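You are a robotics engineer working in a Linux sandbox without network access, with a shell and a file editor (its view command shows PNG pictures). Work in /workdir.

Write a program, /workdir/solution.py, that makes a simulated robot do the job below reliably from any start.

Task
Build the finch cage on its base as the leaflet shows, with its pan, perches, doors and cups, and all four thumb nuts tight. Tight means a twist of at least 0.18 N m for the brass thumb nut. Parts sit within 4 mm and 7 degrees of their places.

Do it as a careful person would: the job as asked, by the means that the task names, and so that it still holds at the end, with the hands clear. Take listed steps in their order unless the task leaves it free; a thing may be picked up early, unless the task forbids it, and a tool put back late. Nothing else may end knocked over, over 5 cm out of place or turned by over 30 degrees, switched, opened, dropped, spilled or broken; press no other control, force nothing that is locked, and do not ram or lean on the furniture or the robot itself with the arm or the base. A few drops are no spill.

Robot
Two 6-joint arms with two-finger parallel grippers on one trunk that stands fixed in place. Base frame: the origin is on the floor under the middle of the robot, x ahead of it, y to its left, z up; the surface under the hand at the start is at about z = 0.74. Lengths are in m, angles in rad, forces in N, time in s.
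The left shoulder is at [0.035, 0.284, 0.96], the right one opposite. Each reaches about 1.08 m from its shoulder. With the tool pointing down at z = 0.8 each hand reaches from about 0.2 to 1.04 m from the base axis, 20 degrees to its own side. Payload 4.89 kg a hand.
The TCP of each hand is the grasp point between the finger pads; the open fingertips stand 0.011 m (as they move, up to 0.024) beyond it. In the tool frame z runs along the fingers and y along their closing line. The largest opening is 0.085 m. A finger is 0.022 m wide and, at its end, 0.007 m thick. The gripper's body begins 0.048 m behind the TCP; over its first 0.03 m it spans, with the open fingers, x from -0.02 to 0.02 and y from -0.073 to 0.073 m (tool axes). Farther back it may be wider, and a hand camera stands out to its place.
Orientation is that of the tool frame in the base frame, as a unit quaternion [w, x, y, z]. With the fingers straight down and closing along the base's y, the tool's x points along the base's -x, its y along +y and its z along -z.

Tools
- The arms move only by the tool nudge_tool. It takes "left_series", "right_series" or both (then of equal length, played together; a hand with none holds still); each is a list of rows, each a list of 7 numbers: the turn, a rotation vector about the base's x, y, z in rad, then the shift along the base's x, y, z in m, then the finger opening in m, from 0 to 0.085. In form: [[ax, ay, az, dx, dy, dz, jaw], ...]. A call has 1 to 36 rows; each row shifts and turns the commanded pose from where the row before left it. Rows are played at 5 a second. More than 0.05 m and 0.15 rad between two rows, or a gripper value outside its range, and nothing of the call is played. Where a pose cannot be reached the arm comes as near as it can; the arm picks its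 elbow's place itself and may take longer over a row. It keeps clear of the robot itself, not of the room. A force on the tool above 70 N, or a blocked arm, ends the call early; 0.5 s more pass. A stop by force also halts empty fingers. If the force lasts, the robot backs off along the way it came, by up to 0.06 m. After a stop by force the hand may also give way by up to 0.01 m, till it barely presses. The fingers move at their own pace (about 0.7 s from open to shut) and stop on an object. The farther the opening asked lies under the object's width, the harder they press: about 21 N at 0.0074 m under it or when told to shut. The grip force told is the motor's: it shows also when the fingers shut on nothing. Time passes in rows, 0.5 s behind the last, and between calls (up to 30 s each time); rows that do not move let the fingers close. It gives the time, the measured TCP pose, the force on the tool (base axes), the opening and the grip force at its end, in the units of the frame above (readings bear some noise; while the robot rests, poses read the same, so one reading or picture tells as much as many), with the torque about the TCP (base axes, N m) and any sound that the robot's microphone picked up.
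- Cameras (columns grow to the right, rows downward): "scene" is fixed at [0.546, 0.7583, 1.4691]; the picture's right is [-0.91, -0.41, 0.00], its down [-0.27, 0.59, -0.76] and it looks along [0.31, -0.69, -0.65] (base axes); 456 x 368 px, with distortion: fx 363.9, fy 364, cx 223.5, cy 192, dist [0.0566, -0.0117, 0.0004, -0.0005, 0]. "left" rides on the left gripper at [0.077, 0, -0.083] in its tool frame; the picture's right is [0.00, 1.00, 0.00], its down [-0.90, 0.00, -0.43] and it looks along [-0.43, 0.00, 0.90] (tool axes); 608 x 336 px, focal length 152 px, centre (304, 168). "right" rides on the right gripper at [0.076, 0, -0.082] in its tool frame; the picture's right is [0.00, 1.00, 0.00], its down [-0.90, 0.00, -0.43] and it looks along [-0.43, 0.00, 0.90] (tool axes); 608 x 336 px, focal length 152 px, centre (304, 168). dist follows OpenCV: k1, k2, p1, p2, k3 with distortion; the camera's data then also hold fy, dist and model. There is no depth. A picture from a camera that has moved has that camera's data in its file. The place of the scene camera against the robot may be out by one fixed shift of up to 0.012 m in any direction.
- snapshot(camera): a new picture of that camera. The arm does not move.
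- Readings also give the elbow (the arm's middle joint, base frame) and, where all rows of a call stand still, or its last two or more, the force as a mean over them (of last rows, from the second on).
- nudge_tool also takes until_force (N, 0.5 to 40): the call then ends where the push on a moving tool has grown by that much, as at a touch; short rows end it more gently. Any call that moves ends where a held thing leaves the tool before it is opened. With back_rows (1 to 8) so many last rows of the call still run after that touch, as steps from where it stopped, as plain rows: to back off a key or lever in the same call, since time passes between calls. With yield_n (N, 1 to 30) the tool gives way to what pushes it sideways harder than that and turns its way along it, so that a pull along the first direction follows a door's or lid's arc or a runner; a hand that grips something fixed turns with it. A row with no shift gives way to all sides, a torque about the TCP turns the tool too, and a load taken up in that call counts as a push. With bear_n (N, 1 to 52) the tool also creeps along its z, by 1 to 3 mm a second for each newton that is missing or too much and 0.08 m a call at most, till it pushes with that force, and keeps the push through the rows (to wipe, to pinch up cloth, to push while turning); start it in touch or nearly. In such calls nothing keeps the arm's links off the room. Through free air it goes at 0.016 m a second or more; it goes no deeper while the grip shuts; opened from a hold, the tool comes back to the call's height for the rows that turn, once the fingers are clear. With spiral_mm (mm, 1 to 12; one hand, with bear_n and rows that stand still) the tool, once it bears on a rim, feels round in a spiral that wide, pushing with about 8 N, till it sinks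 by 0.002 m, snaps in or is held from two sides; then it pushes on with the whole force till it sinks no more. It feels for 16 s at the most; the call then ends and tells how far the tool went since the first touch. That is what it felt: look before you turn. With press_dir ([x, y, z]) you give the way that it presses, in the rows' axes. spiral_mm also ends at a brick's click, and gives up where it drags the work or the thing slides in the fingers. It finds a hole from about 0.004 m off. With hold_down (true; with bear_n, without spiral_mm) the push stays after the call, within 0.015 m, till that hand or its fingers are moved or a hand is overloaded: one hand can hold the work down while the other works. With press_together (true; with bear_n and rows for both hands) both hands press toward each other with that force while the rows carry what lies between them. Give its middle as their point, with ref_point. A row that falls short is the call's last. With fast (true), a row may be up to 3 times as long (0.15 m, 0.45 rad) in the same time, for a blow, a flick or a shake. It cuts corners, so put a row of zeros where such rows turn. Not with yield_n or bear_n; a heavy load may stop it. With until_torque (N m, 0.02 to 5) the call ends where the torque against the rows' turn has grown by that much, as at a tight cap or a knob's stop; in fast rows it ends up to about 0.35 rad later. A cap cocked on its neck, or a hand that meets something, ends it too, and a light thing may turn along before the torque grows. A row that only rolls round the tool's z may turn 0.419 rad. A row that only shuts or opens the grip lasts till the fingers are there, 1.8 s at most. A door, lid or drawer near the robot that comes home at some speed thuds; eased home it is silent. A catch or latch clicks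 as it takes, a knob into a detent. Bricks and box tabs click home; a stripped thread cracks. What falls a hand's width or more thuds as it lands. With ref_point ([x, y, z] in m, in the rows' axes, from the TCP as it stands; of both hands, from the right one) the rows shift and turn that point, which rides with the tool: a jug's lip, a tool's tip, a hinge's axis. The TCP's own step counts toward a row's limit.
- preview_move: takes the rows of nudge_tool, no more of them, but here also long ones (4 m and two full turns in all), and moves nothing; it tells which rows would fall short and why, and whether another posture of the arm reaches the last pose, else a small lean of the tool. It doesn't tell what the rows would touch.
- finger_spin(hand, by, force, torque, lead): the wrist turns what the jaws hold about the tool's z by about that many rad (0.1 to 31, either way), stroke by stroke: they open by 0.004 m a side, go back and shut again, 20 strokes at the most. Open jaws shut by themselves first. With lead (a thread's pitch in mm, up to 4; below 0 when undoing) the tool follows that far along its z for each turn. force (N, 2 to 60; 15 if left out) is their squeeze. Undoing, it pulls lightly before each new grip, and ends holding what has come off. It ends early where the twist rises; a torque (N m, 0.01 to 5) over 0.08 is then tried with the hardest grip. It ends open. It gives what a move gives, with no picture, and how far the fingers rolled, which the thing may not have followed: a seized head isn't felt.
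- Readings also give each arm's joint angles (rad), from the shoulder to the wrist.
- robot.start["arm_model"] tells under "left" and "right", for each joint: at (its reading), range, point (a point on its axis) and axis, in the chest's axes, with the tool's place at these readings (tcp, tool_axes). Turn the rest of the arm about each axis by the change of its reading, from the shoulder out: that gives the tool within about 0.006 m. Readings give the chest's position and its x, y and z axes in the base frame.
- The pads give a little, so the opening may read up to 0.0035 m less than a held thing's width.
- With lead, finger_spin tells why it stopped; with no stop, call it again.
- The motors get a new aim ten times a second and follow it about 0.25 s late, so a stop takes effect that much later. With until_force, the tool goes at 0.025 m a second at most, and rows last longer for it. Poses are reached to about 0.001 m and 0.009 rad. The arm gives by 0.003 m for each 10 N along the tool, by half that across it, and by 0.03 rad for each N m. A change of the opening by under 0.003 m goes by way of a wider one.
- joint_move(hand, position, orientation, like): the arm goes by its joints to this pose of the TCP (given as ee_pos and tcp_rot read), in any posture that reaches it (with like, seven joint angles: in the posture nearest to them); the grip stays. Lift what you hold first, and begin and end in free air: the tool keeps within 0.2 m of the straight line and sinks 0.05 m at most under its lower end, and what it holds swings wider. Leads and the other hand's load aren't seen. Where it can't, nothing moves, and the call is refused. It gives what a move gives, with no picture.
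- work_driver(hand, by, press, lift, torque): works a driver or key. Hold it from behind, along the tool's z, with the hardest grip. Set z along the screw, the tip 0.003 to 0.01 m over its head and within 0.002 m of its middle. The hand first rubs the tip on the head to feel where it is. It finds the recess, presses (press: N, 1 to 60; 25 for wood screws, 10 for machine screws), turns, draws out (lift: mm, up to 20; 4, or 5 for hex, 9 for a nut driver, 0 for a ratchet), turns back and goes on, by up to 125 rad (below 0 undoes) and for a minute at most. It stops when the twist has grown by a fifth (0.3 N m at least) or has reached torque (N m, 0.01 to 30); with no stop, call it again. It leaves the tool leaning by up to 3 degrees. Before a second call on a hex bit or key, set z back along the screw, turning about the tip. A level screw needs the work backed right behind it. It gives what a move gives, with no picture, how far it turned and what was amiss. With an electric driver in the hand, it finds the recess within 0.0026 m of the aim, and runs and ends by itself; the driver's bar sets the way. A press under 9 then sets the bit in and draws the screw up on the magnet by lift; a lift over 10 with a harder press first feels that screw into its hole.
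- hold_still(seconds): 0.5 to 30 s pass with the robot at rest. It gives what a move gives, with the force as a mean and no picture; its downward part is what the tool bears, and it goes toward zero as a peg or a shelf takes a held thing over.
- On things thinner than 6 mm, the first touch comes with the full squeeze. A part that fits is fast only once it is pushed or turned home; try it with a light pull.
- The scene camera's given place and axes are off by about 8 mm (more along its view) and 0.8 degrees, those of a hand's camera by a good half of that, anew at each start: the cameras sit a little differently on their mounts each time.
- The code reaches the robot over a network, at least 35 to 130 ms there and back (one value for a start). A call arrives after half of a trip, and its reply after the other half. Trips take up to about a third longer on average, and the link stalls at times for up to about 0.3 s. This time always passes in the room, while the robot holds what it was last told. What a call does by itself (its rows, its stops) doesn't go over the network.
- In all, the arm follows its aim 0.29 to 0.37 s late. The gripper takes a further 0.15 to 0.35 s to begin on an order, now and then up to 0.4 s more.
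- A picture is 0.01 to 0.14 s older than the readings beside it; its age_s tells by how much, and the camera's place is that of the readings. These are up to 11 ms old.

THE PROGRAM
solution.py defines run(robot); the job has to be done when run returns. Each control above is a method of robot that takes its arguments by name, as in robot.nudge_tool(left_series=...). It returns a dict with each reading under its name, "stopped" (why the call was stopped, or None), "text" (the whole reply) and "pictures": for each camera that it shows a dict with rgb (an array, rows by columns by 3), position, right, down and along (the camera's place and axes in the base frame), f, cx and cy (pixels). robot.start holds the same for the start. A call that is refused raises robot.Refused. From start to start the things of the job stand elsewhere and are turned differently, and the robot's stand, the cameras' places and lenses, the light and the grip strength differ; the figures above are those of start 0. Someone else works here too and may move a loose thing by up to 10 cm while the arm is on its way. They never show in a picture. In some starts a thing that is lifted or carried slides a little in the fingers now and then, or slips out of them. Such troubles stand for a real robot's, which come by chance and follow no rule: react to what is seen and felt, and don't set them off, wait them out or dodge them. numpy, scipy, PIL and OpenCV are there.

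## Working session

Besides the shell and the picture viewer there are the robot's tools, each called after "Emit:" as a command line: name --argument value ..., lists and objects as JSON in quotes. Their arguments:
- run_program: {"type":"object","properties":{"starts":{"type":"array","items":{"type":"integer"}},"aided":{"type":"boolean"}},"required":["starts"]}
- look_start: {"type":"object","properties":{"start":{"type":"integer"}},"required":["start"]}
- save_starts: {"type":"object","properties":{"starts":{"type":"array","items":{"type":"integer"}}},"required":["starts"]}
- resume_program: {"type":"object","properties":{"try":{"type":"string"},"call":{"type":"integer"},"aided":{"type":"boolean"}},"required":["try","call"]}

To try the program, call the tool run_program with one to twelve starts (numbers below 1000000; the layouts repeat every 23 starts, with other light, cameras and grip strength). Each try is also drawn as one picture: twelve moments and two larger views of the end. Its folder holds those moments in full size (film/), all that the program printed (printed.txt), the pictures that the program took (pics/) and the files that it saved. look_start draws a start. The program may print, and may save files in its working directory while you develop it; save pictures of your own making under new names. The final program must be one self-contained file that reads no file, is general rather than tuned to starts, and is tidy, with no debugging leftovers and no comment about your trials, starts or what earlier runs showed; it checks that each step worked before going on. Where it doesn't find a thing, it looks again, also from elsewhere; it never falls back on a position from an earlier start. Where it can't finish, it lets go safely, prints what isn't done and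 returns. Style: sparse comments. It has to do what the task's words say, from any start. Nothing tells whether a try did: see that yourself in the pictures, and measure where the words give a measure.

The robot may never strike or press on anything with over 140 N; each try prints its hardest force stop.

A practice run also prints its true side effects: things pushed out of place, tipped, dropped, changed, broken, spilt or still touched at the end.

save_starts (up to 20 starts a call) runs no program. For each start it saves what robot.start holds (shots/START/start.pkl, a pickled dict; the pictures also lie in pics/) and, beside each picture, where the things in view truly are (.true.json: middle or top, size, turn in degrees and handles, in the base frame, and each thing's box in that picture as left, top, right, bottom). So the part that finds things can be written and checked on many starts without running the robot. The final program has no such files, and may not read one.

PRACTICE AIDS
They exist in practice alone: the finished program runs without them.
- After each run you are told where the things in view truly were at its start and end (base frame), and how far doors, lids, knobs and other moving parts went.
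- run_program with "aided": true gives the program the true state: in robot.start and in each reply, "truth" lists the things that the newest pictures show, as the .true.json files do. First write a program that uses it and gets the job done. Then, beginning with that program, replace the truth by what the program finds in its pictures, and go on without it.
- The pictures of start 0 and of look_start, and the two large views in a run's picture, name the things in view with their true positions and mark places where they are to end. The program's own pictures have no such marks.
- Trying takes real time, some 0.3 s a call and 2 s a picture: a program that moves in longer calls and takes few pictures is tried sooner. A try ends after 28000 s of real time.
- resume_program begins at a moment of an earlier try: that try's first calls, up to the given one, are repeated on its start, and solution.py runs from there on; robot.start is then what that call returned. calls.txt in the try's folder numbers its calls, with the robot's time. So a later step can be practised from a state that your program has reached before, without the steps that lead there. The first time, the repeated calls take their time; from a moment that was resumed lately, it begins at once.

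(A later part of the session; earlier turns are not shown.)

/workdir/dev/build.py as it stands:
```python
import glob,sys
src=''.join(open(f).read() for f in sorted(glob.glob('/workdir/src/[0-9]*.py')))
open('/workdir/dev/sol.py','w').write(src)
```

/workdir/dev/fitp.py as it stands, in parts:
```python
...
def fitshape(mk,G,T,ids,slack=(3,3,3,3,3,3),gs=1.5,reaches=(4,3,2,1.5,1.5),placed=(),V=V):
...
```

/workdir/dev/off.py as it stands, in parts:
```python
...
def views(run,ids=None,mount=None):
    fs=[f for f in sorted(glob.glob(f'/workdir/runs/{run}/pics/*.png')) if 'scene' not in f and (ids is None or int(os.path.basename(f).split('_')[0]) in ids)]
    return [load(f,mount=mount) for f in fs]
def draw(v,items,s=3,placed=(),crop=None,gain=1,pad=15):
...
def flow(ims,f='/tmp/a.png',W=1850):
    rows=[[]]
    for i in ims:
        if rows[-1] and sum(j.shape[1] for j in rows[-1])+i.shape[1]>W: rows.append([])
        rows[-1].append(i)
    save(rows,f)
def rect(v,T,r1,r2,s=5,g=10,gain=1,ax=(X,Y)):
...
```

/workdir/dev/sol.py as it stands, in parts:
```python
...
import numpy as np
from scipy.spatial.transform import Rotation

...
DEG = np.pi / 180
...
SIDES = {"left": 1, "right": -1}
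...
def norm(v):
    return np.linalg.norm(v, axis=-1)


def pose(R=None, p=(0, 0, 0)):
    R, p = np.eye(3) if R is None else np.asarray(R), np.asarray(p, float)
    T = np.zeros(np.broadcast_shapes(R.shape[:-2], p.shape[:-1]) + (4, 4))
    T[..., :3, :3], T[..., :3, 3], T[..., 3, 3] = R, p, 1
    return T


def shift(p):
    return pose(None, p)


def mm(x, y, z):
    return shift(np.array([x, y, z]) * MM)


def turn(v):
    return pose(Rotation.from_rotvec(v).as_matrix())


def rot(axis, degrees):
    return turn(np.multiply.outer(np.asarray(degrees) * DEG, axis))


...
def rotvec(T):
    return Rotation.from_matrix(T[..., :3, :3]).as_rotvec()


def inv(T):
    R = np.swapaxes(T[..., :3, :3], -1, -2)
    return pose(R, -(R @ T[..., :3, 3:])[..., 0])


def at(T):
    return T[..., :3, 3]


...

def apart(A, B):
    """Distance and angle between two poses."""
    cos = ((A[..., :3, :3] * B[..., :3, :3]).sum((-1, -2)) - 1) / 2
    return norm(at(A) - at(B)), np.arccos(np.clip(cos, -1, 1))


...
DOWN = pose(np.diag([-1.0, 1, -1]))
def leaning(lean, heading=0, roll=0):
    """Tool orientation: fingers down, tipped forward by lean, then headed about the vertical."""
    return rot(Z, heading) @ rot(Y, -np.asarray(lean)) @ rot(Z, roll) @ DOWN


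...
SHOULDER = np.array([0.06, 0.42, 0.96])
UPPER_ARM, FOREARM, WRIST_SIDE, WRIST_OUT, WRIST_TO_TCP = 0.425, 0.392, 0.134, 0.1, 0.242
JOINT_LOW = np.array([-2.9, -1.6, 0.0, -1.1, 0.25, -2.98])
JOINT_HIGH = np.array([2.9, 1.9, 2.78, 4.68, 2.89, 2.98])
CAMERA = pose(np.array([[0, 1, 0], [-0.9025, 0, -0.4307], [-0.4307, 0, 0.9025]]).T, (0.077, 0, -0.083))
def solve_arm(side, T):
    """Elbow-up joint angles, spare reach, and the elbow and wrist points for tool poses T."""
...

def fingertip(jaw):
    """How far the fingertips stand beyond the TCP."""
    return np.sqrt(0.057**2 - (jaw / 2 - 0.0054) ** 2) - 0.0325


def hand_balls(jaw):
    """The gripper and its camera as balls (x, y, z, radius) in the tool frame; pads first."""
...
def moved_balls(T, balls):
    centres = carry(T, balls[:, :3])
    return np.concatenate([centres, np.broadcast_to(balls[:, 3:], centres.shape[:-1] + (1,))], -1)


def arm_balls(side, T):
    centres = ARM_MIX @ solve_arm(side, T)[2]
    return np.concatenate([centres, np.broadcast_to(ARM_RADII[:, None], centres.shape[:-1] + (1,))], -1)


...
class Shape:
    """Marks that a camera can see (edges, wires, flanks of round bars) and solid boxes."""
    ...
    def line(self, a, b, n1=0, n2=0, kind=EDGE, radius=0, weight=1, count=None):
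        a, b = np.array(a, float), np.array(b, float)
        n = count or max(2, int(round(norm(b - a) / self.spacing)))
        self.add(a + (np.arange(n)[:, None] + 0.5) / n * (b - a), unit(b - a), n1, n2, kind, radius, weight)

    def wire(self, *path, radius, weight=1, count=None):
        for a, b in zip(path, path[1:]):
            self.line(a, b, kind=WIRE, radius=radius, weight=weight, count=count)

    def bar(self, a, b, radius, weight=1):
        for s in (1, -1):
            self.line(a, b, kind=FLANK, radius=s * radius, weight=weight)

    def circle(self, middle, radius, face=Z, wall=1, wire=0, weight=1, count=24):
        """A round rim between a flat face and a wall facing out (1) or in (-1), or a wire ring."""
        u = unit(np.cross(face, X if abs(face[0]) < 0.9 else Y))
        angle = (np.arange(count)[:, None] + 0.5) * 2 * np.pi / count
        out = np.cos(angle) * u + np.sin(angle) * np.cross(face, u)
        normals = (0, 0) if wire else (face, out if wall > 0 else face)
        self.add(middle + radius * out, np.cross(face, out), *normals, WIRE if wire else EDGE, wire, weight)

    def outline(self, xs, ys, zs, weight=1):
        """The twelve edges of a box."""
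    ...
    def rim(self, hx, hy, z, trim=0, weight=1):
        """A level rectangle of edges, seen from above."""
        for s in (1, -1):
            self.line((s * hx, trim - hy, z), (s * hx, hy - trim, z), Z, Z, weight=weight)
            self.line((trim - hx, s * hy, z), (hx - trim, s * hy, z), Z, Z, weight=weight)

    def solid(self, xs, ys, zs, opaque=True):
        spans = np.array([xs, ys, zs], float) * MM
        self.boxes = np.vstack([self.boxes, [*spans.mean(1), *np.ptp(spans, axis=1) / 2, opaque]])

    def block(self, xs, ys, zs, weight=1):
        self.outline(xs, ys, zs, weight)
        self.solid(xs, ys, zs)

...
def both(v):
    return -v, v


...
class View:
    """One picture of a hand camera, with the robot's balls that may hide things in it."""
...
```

View /tmp/a.png

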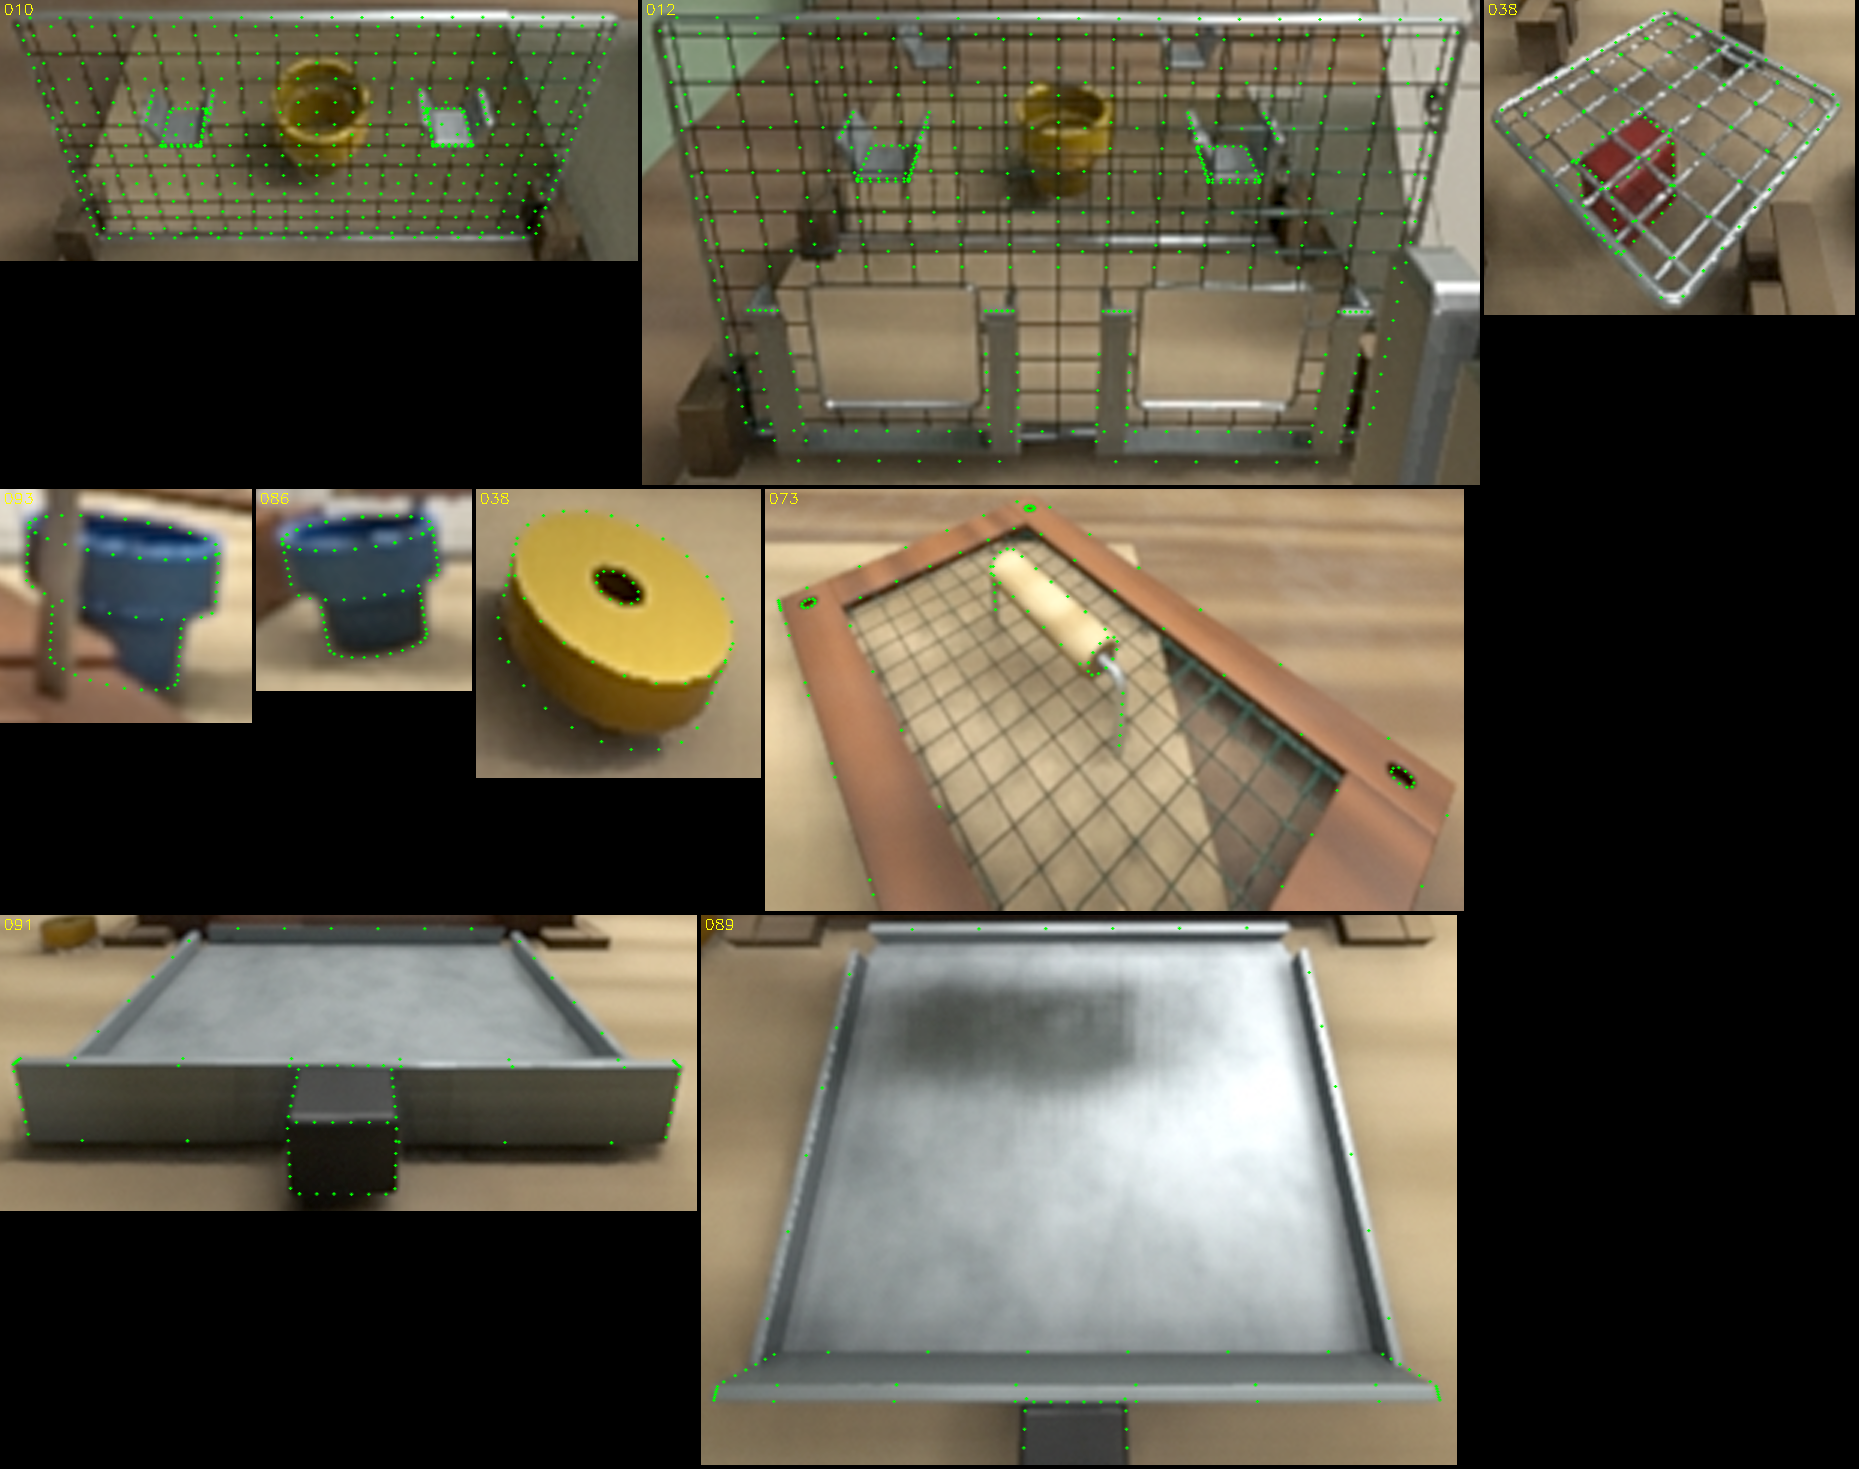

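View /tmp/b.png

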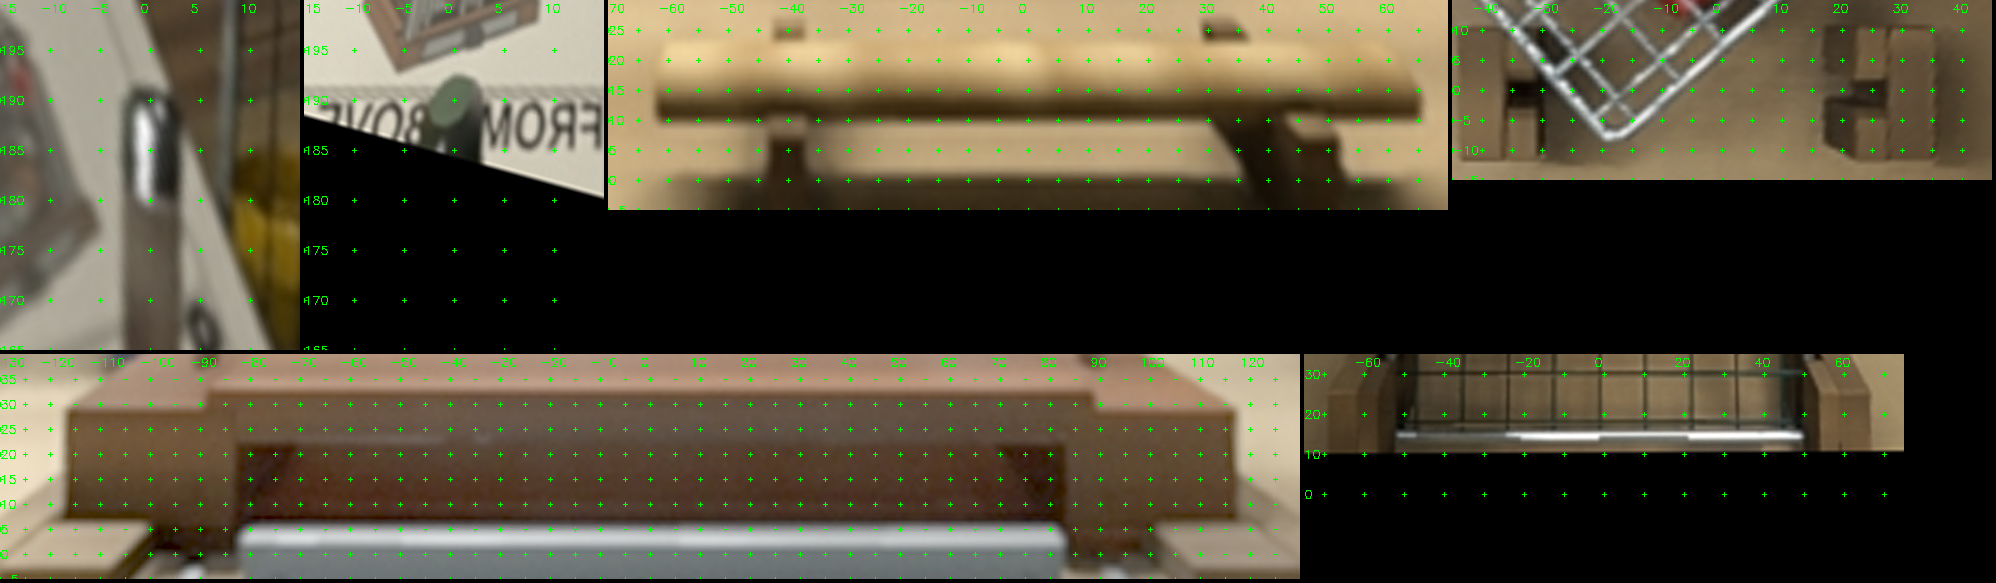

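```bash
cd /workdir
cd src; python3 - <<'E'
s=open('10_geom.py').read()
s=s.replace('''def fingertip(jaw):''','''def tool_pose(side, q):
    pan, lift, bend, nod, swing, roll = np.moveaxis(q, -1, 0) / DEG
    T = (shift(SHOULDER) @ rot(Z, -pan) @ rot(Y, lift) @ shift(UPPER_ARM * Z) @ rot(Y, bend) @ shift(FOREARM * Z)
         @ rot(Y, -nod) @ shift((WRIST_OUT, -WRIST_SIDE, 0)) @ rot(X, swing - 90) @ shift(-WRIST_TO_TCP * Z)
         @ rot(Z, roll) @ DOWN)
    return mirrored(T, side)


def fingertip(jaw):''')
s=s.replace('''def apart(A, B):''','''def mirrored(T, side):
    flip = np.array([1.0, side, 1, 1])
    return T * flip * flip[:, None]


def apart(A, B):''')
open('10_geom.py','w').write(s)
E
cat > 40_parts.py <<'E'


# ---------------------------------------------------------------- the kit
# The cage's frame lies on the work board under the middle of the base, x towards the leaflet.

TABLE, RECESS, RAIL, POST_TOP, ROOF_TOP, ROD_TOP = -12, 29, 33, 173, 180, 189.5
ROD_X, ROD_Y = 65, 100
BRACKET_X, BRACKET_Z, DOOR_X, RING_Y, RING_Z = 44.5, 92.5, 45, 27, 75.5
OUTLINE, DETAIL, TELLTALE = 0, 1, 2


def fixture_shape():
    s = Shape(12)
    s.rim(48, 83, RAIL, trim=4)
    s.rim(83, 118, RAIL, trim=33)
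    s.line((-245, -435, 0), (-245, 435, 0), Z, Z, weight=0.6)
    s.line((-83, -78, 23), (-83, 78, 23), -X, -X)
    for a in both(1):
        s.line((-240, a * 440, 0), (200, a * 440, 0), Z, Z, weight=0.6)
        s.line((-83, a * 83, 9), (-83, a * 83, 21), -X, -X)
        for b in both(1):
            x, y = a * ROD_X, b * ROD_Y
            s.wire((x, y, 40), (x, y, 180), radius=2.5, weight=1.5)
            s.line((a * 83, b * 91, RECESS), (a * 83, b * 115, RECESS), Z, Z)
            s.line((a * 56, b * 118, RECESS), (a * 80, b * 118, RECESS), Z, Z)
            s.solid((x - 2.5, x + 2.5), (y - 2.5, y + 2.5), (RECESS, ROD_TOP))
            s.solid((a * 63, a * 95), (b * 98, b * 130), (0, 7))
            s.solid((-131 + a * 53, -131 + a * 68), (b * 353, b * 377), (0, 26))
            s.solid((-131 + a * 39, -109 + a * 39), (269 + b * 24, 269 + b * 39), (0, 16))
            s.solid((119 + a * 38, 143 + a * 38), (333 + b * 88, 333 + b * 103), (0, 26))
            s.solid((-137 + a * 32.5, -110 + a * 32.5), (-265 + b * 36, -265 + b * 44), (0, 17), False)
        s.solid((a * 48, a * 83), both(88), (0, RAIL))
        s.solid(both(53), (a * 83, a * 118), (0, RAIL))
        s.solid(both(83), (a * 83, a * 118), (0, RECESS))
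    s.solid(both(83), both(83), (0, 8))
    s.solid((-245, 245), both(440), (-60, 0))
    s.solid((-270, 600), both(1200), (-90, TABLE))
    s.solid((-520, 600), both(1200), (-200, -70), False)
    return s


def leaflet_shape():
    s = Shape(14)
    s.rim(150, 210, 0)
    s.solid(both(150), both(210), (-4, 0))
    s.solid((-150, 60), both(200), (-140, -4))
    return s


def pan_shape():
    s = Shape(8)
    s.block((-2.5, 0), both(80), (0, 22.5))
    s.block((-21, -2.5), both(11), (4, 22))
    s.wire((123.6, -72, 10.8), (123.6, 72, 10.8), radius=0.9)
    for a in both(1):
        s.wire((2, a * 78.8, 10.8), (116, a * 78.8, 10.8), radius=0.9)
    s.solid((0, 125), both(80), (0, 12), False)
    return s


def post_shape():
    s = Shape(10)
    s.outline(both(9.8), both(9.8), (0, 144))
    s.solid(both(10), both(10), (0, 144))
    s.group = DETAIL
    for out in (X, Y, -X, -Y):
        across = np.cross(Z, out)
        for a in both(1):
            foot = 9.8 * out + 3.6 * a * across
            s.line(foot, foot + 144 * Z, out, out, weight=0.6)
            s.line(3.5 * out + a * 4 * across + 144 * Z, 3.5 * out + a * 9.5 * across + 144 * Z, Z, Z)
    return s


def panel_shape(width, mesh_from=3):
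    """A mesh panel standing on z = 0, its outer face towards +y."""
    s = Shape(9)
    x = width / 2 - 1.5
    s.wire((-x, 0, 1.5), (x, 0, 1.5), (x, 0, 136.5), (-x, 0, 136.5), (-x, 0, 1.5), radius=1.5)
    s.solid(both(width / 2), both(1.5), (0, 138), False)
    s.group = DETAIL
    xs = 12.7 * np.arange(-int(x / 12.7), int(x / 12.7) + 1)
    zs = [z for z in 69 + 12.7 * np.arange(-5, 6) if z > mesh_from]
    for x in xs:
        s.wire((x, 0.5, zs[0]), (x, 0.5, zs[-1]), radius=0.45, weight=0.5, count=len(zs) - 1)
    for z in zs:
        s.wire((xs[0], -0.5, z), (xs[-1], -0.5, z), radius=0.45, weight=0.5, count=len(xs) - 1)
    s.group, s.spacing = TELLTALE, 5
    return s


def back_shape(mesh_from=3):
    s = panel_shape(188, mesh_from)
    for x in both(BRACKET_X):
        s.line((x - 6, -13.7, 91.5), (x + 6, -13.7, 91.5))
        for a in both(1):
            s.wire((x + a * 10, -2, 103.5), (x + a * 10, -13.5, 103.5), radius=0.6)
        s.solid((x - 10.5, x + 10.5), (-13.5, -1.5), (91, 104), False)
    return s


def front_shape():
    s = back_shape(mesh_from=60)
    s.spacing = 8
    for x in both(DOOR_X):
        s.wire((x - 20, 0, 11), (x + 20, 0, 11), radius=1.2)
        s.wire((x - 20, 0, 56.5), (x + 20, 0, 56.5), radius=1.2)
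        for a in both(1):
            for edge in (25.9, 34.3):
                s.line((x + a * edge, 7.5, 5), (x + a * edge, 7.5, 48))
            s.solid((x + a * 25.9, x + a * 34.3), (1.5, 8), (0, 58))
    return s


def end_shape():
    s = panel_shape(118)
    s.circle(np.array([0, RING_Y, RING_Z]), 19.5, wire=0.9)
    for x in both(5):
        s.wire((x, -1.5, 61), (x, -1.5, 74), radius=0.9)
    s.solid(both(20), (1.5, 47.5), (RING_Z - 1.5, RING_Z + 1.5), False)
    return s


def door_shape():
    s = Shape(6)
    s.wire((-28.8, 0, 1.2), (28.8, 0, 1.2), (28.8, 0, 58.8), (-28.8, 0, 58.8), (-28.8, 0, 1.2), radius=1.2)
    s.solid(both(30), both(1.2), (0, 60), False)
    s.group = DETAIL
    for k in 9.5 * np.arange(-2.5, 3):
        s.wire((k, 0, 6.25), (k, 0, 53.75), radius=0.5, weight=0.5, count=5)
        s.wire((-23.75, 0, 30 + k), (23.75, 0, 30 + k), radius=0.5, weight=0.5, count=5)
    s.group = TELLTALE
    s.block(both(5.9), (1.2, 21), (35.5, 52.5))
    return s


def perch_shape():
    s = Shape(7)
    s.bar(-61.5 * X, 61.5 * X, 5)
    for a in both(1):
        s.circle(a * 61.5 * X, 5, a * X, weight=1.5, count=10)
    s.solid(both(61.5), both(5), both(5), False)
    return s


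def roof_shape():
    s = Shape(11)
    s.rim(76, 112, 7)
    s.rim(53.5, 88.5, 7)
    s.bar((0, -29, 41.5), (0, 29, 41.5), 6.7)
    s.solid(both(6.7), both(29), (35, 48))
    s.solid(both(54), both(89), (0, 5), False)
    s.group = DETAIL
    for a in both(1):
        s.line((a * 76, -110, 0), (a * 76, 110, 0), a * X, a * X, weight=0.5)
        s.line((-74, a * 112, 0), (74, a * 112, 0), a * Y, a * Y, weight=0.5)
        s.wire((0, a * 38, 8), (0, a * 38, 36), radius=1.3)
        s.solid((a * 53.5, a * 76), both(112), (0, 7))
        s.solid(both(54), (a * 88.5, a * 112), (0, 7))
        s.solid(both(1.5), (a * 29, a * 39.5), (5, 43), False)
        for b in both(1):
            s.circle(np.array([a * ROD_X, b * ROD_Y, 7]), 2.9, wall=-1, count=8)
    return s


def nut_shape():
    s = Shape(3)
    s.circle(13 * Z, 13)
    s.solid(both(13), both(13), (0, 13), False)
    s.group = DETAIL
    s.circle(13 * Z, 2.5, wall=-1, count=8)
    s.circle(3 * Z, 13, -Z, weight=0.7)
    s.bar(3 * Z, 13 * Z, 13)
    return s


def cup_shape():
    s = Shape(4)
    s.circle(36.8 * Z, 21.8)
    s.bar(22 * Z, 34 * Z, 20.3)
    s.bar(1 * Z, 17 * Z, 14.3)
    s.circle(0.3 * Z, 13.7, -Z, count=16)
    s.circle(20.8 * Z, 19.8, -Z)
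    s.solid(both(22), both(22), (20, 38), False)
    s.solid(both(15), both(15), (0, 20), False)
    for hx, hy in ((19, 9), (15, 15), (9, 19)):
        s.solid(both(hx), both(hy), (22, 36))
    return s


FIXTURE, LEAFLET = fixture_shape(), leaflet_shape()
LEAFLET_POSE = mm(174.6, 0, 136) @ rot(Y, -60)
E
cat > 50_rig.py <<'E'


# ---------------------------------------------------------------- moving

OPEN = 0.085
ROW_STEP, ROW_SWING = 0.046, 0.14
REST = shift((0.58, 0.36, 1.08)) @ leaning(15)


class Trouble(Exception):
    pass


class Hand:
    def __init__(self, name):
        self.name, self.side = name, SIDES[name]
        self.rest = mirrored(REST, self.side)
        self.jaw, self.mount, self.camera = OPEN, np.eye(4), CAMERA
        self.held = self.grip = self.other = None

    def read(self, reply):
        w, x, y, z = reply[self.name + "_tcp_rot"]
        self.T = pose(Rotation.from_quat([x, y, z, w]).as_matrix(), reply[self.name + "_ee_pos"])
        self.width = float(np.clip(reply[self.name + "_width"], 0, OPEN))
        self.force = np.array(reply[self.name + "_force"], float)
        self.torque = np.array(reply[self.name + "_ft_torque"], float)

    def balls(self, T=None, width=None, load=True):
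        T = self.T if T is None else T
        balls = [moved_balls(T, hand_balls(self.width if width is None else width)), arm_balls(self.side, T)]
        if load and self.held:
            balls.append(moved_balls(T @ self.grip, self.held.kind.balls))
        return np.concatenate(balls, -2)

    def reaches(self, T, spare=0.004):
        q, left, _ = solve_arm(self.side, T)
        return (left > spare) & ((q > JOINT_LOW) & (q < JOINT_HIGH)).all(-1)


def ball_gaps(balls, others, limit=0.05):
    """For each set of balls, its distance to another set, counted up to limit."""
    flat = balls.reshape(-1, 4)
    gaps = np.full(len(flat), limit)
    for group in np.array_split(others, max(1, len(others) // 24)):
        middle = group[:, :3].mean(0)
        size = (norm(group[:, :3] - middle) + group[:, 3]).max()
        near = np.flatnonzero(norm(flat[:, :3] - middle) - flat[:, 3] < size + limit)
        if len(near):
            dist = (cdist(flat[near, :3], group[:, :3]) - group[:, 3]).min(1) - flat[near, 3]
            gaps[near] = np.minimum(gaps[near], dist)
    return gaps.reshape(balls.shape[:-1]).min(-1)


def paced(path, step=ROW_STEP, swing=ROW_SWING):
    """Picks rows from a finely divided path, starting and ending gently."""
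    dist, angle = apart(path[:-1], path[1:])
    progress = np.r_[0, np.cumsum(np.maximum(dist / step, angle / swing))]
    n = int(np.ceil(progress[-1] + 1))
    speed = np.minimum(1, 0.5 + np.minimum(np.arange(n), np.arange(n)[::-1]))
    rows = []
    for i in np.interp(np.cumsum(speed) / speed.sum() * progress[-1], progress, np.arange(len(path))):
        k = min(int(i), len(path) - 2)
        A, B = path[k], path[k + 1]
        rows.append(pose((turn((i - k) * rotvec(B @ inv(A))) @ A)[:3, :3], at(A) + (i - k) * (at(B) - at(A))))
    return np.array(rows)


class Rig:
    """The two arms and their cameras among the things that they have to keep clear of."""

    def __init__(self, robot):
        self.robot = robot
        self.left, self.right = self.hands = Hand("left"), Hand("right")
        self.left.other, self.right.other = self.right, self.left
        self.cage = None
        self.parts = []
        self.random = np.random.default_rng(0)
        for hand in self.hands:
            hand.read(robot.start)

    def placed(self, without=()):
        if self.cage is None:
            return []
        skip = [*without, self.left.held, self.right.held]
        return [(FIXTURE.boxes, self.cage), (LEAFLET.boxes, self.cage @ LEAFLET_POSE)] + [
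            (p.kind.shape.boxes, p.T) for p in self.parts if p.T is not None and p not in skip]

    def play(self, paths, jaws=None, **options):
        """Takes each hand through its poses, one a row. Returns why it stopped early, if it did."""
        n = max(len(path) for path in paths.values())
        series = {}
        for hand, path in paths.items():
            path = np.array([hand.T, *path] + [path[-1]] * (n - len(path)))
            opening = np.broadcast_to(hand.jaw if jaws is None else jaws[hand], n)
            series[hand.name + "_series"] = np.c_[rotvec(path[1:] @ inv(path[:-1])), np.diff(at(path), axis=0), opening]
            hand.jaw = float(opening[-1])
        for rows in np.array_split(np.arange(n), -(-n // 36)):
            reply = self.robot.nudge_tool(**{k: v[rows].tolist() for k, v in series.items()}, **options)
            for hand in self.hands:
                hand.read(reply)
            if reply["stopped"]:
                return str(reply["stopped"])
        return None

    def snap(self, hand):
        picture = self.robot.snapshot(camera=hand.name)["pictures"][hand.name]
        balls = np.vstack([h.balls(load=False) for h in self.hands])
        return View(picture, hand.name, hand.mount, hand.T, balls)
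E
sed -i 's/^from scipy.spatial.transform import Rotation/from scipy.spatial.distance import cdist\nfrom scipy.spatial.transform import Rotation/' 10_geom.py
cd ..; python3 dev/build.py; cat > solution.py <<'E'
import sys; sys.path.insert(0,'/workdir/dev')
from sol import *
SURVEY = [(-220, 200, 260, 0, 0, 0), (-220, 160, 170, 58, -15, 0), (-60, 220, 270, 35, -60, -25), (20, 290, 280, 35, 0, 0),
          (-20, 480, 260, 25, 0, 0), (-130, 430, 270, 5, 0, 0), (-235, 500, 250, 0, 0, 0), (-170, 330, 280, 0, 0, 80)]
def run(robot):
    import time;t=time.time()
    r=Rig(robot)
    C=np.array([x['centre'] for x in robot.start['truth'] if 'pan' in x['name']][0])+[0.165,0,0];C[2]=0.752
    def view(goals):
        paths={}
        for h in r.hands:
            T=goals(h)
            while not h.reaches(T,0.008): T=shift(-0.01*X)@T
            paths[h]=[*paced(tool_pose(h.side,np.linspace(solve_arm(h.side,h.T)[0],solve_arm(h.side,T)[0],30))),T]
        s=r.play(paths)
        if s:print(s)
        for h in r.hands:
            if apart(h.T,paths[h][-1])[0]>0.002: print(apart(h.T,paths[h][-1]))
            r.snap(h)
    view(lambda h:mirrored(shift((0.76,0.22,1.09))@leaning(20),h.side))
    for x,y,z,*a in SURVEY:
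        view(lambda h:shift(C)@mirrored(mm(x,y,z)@leaning(*a)@shift(-at(CAMERA)),h.side))
    print(int(t)%1000,int(time.time()-t))
E
```

```text
(no output)
```

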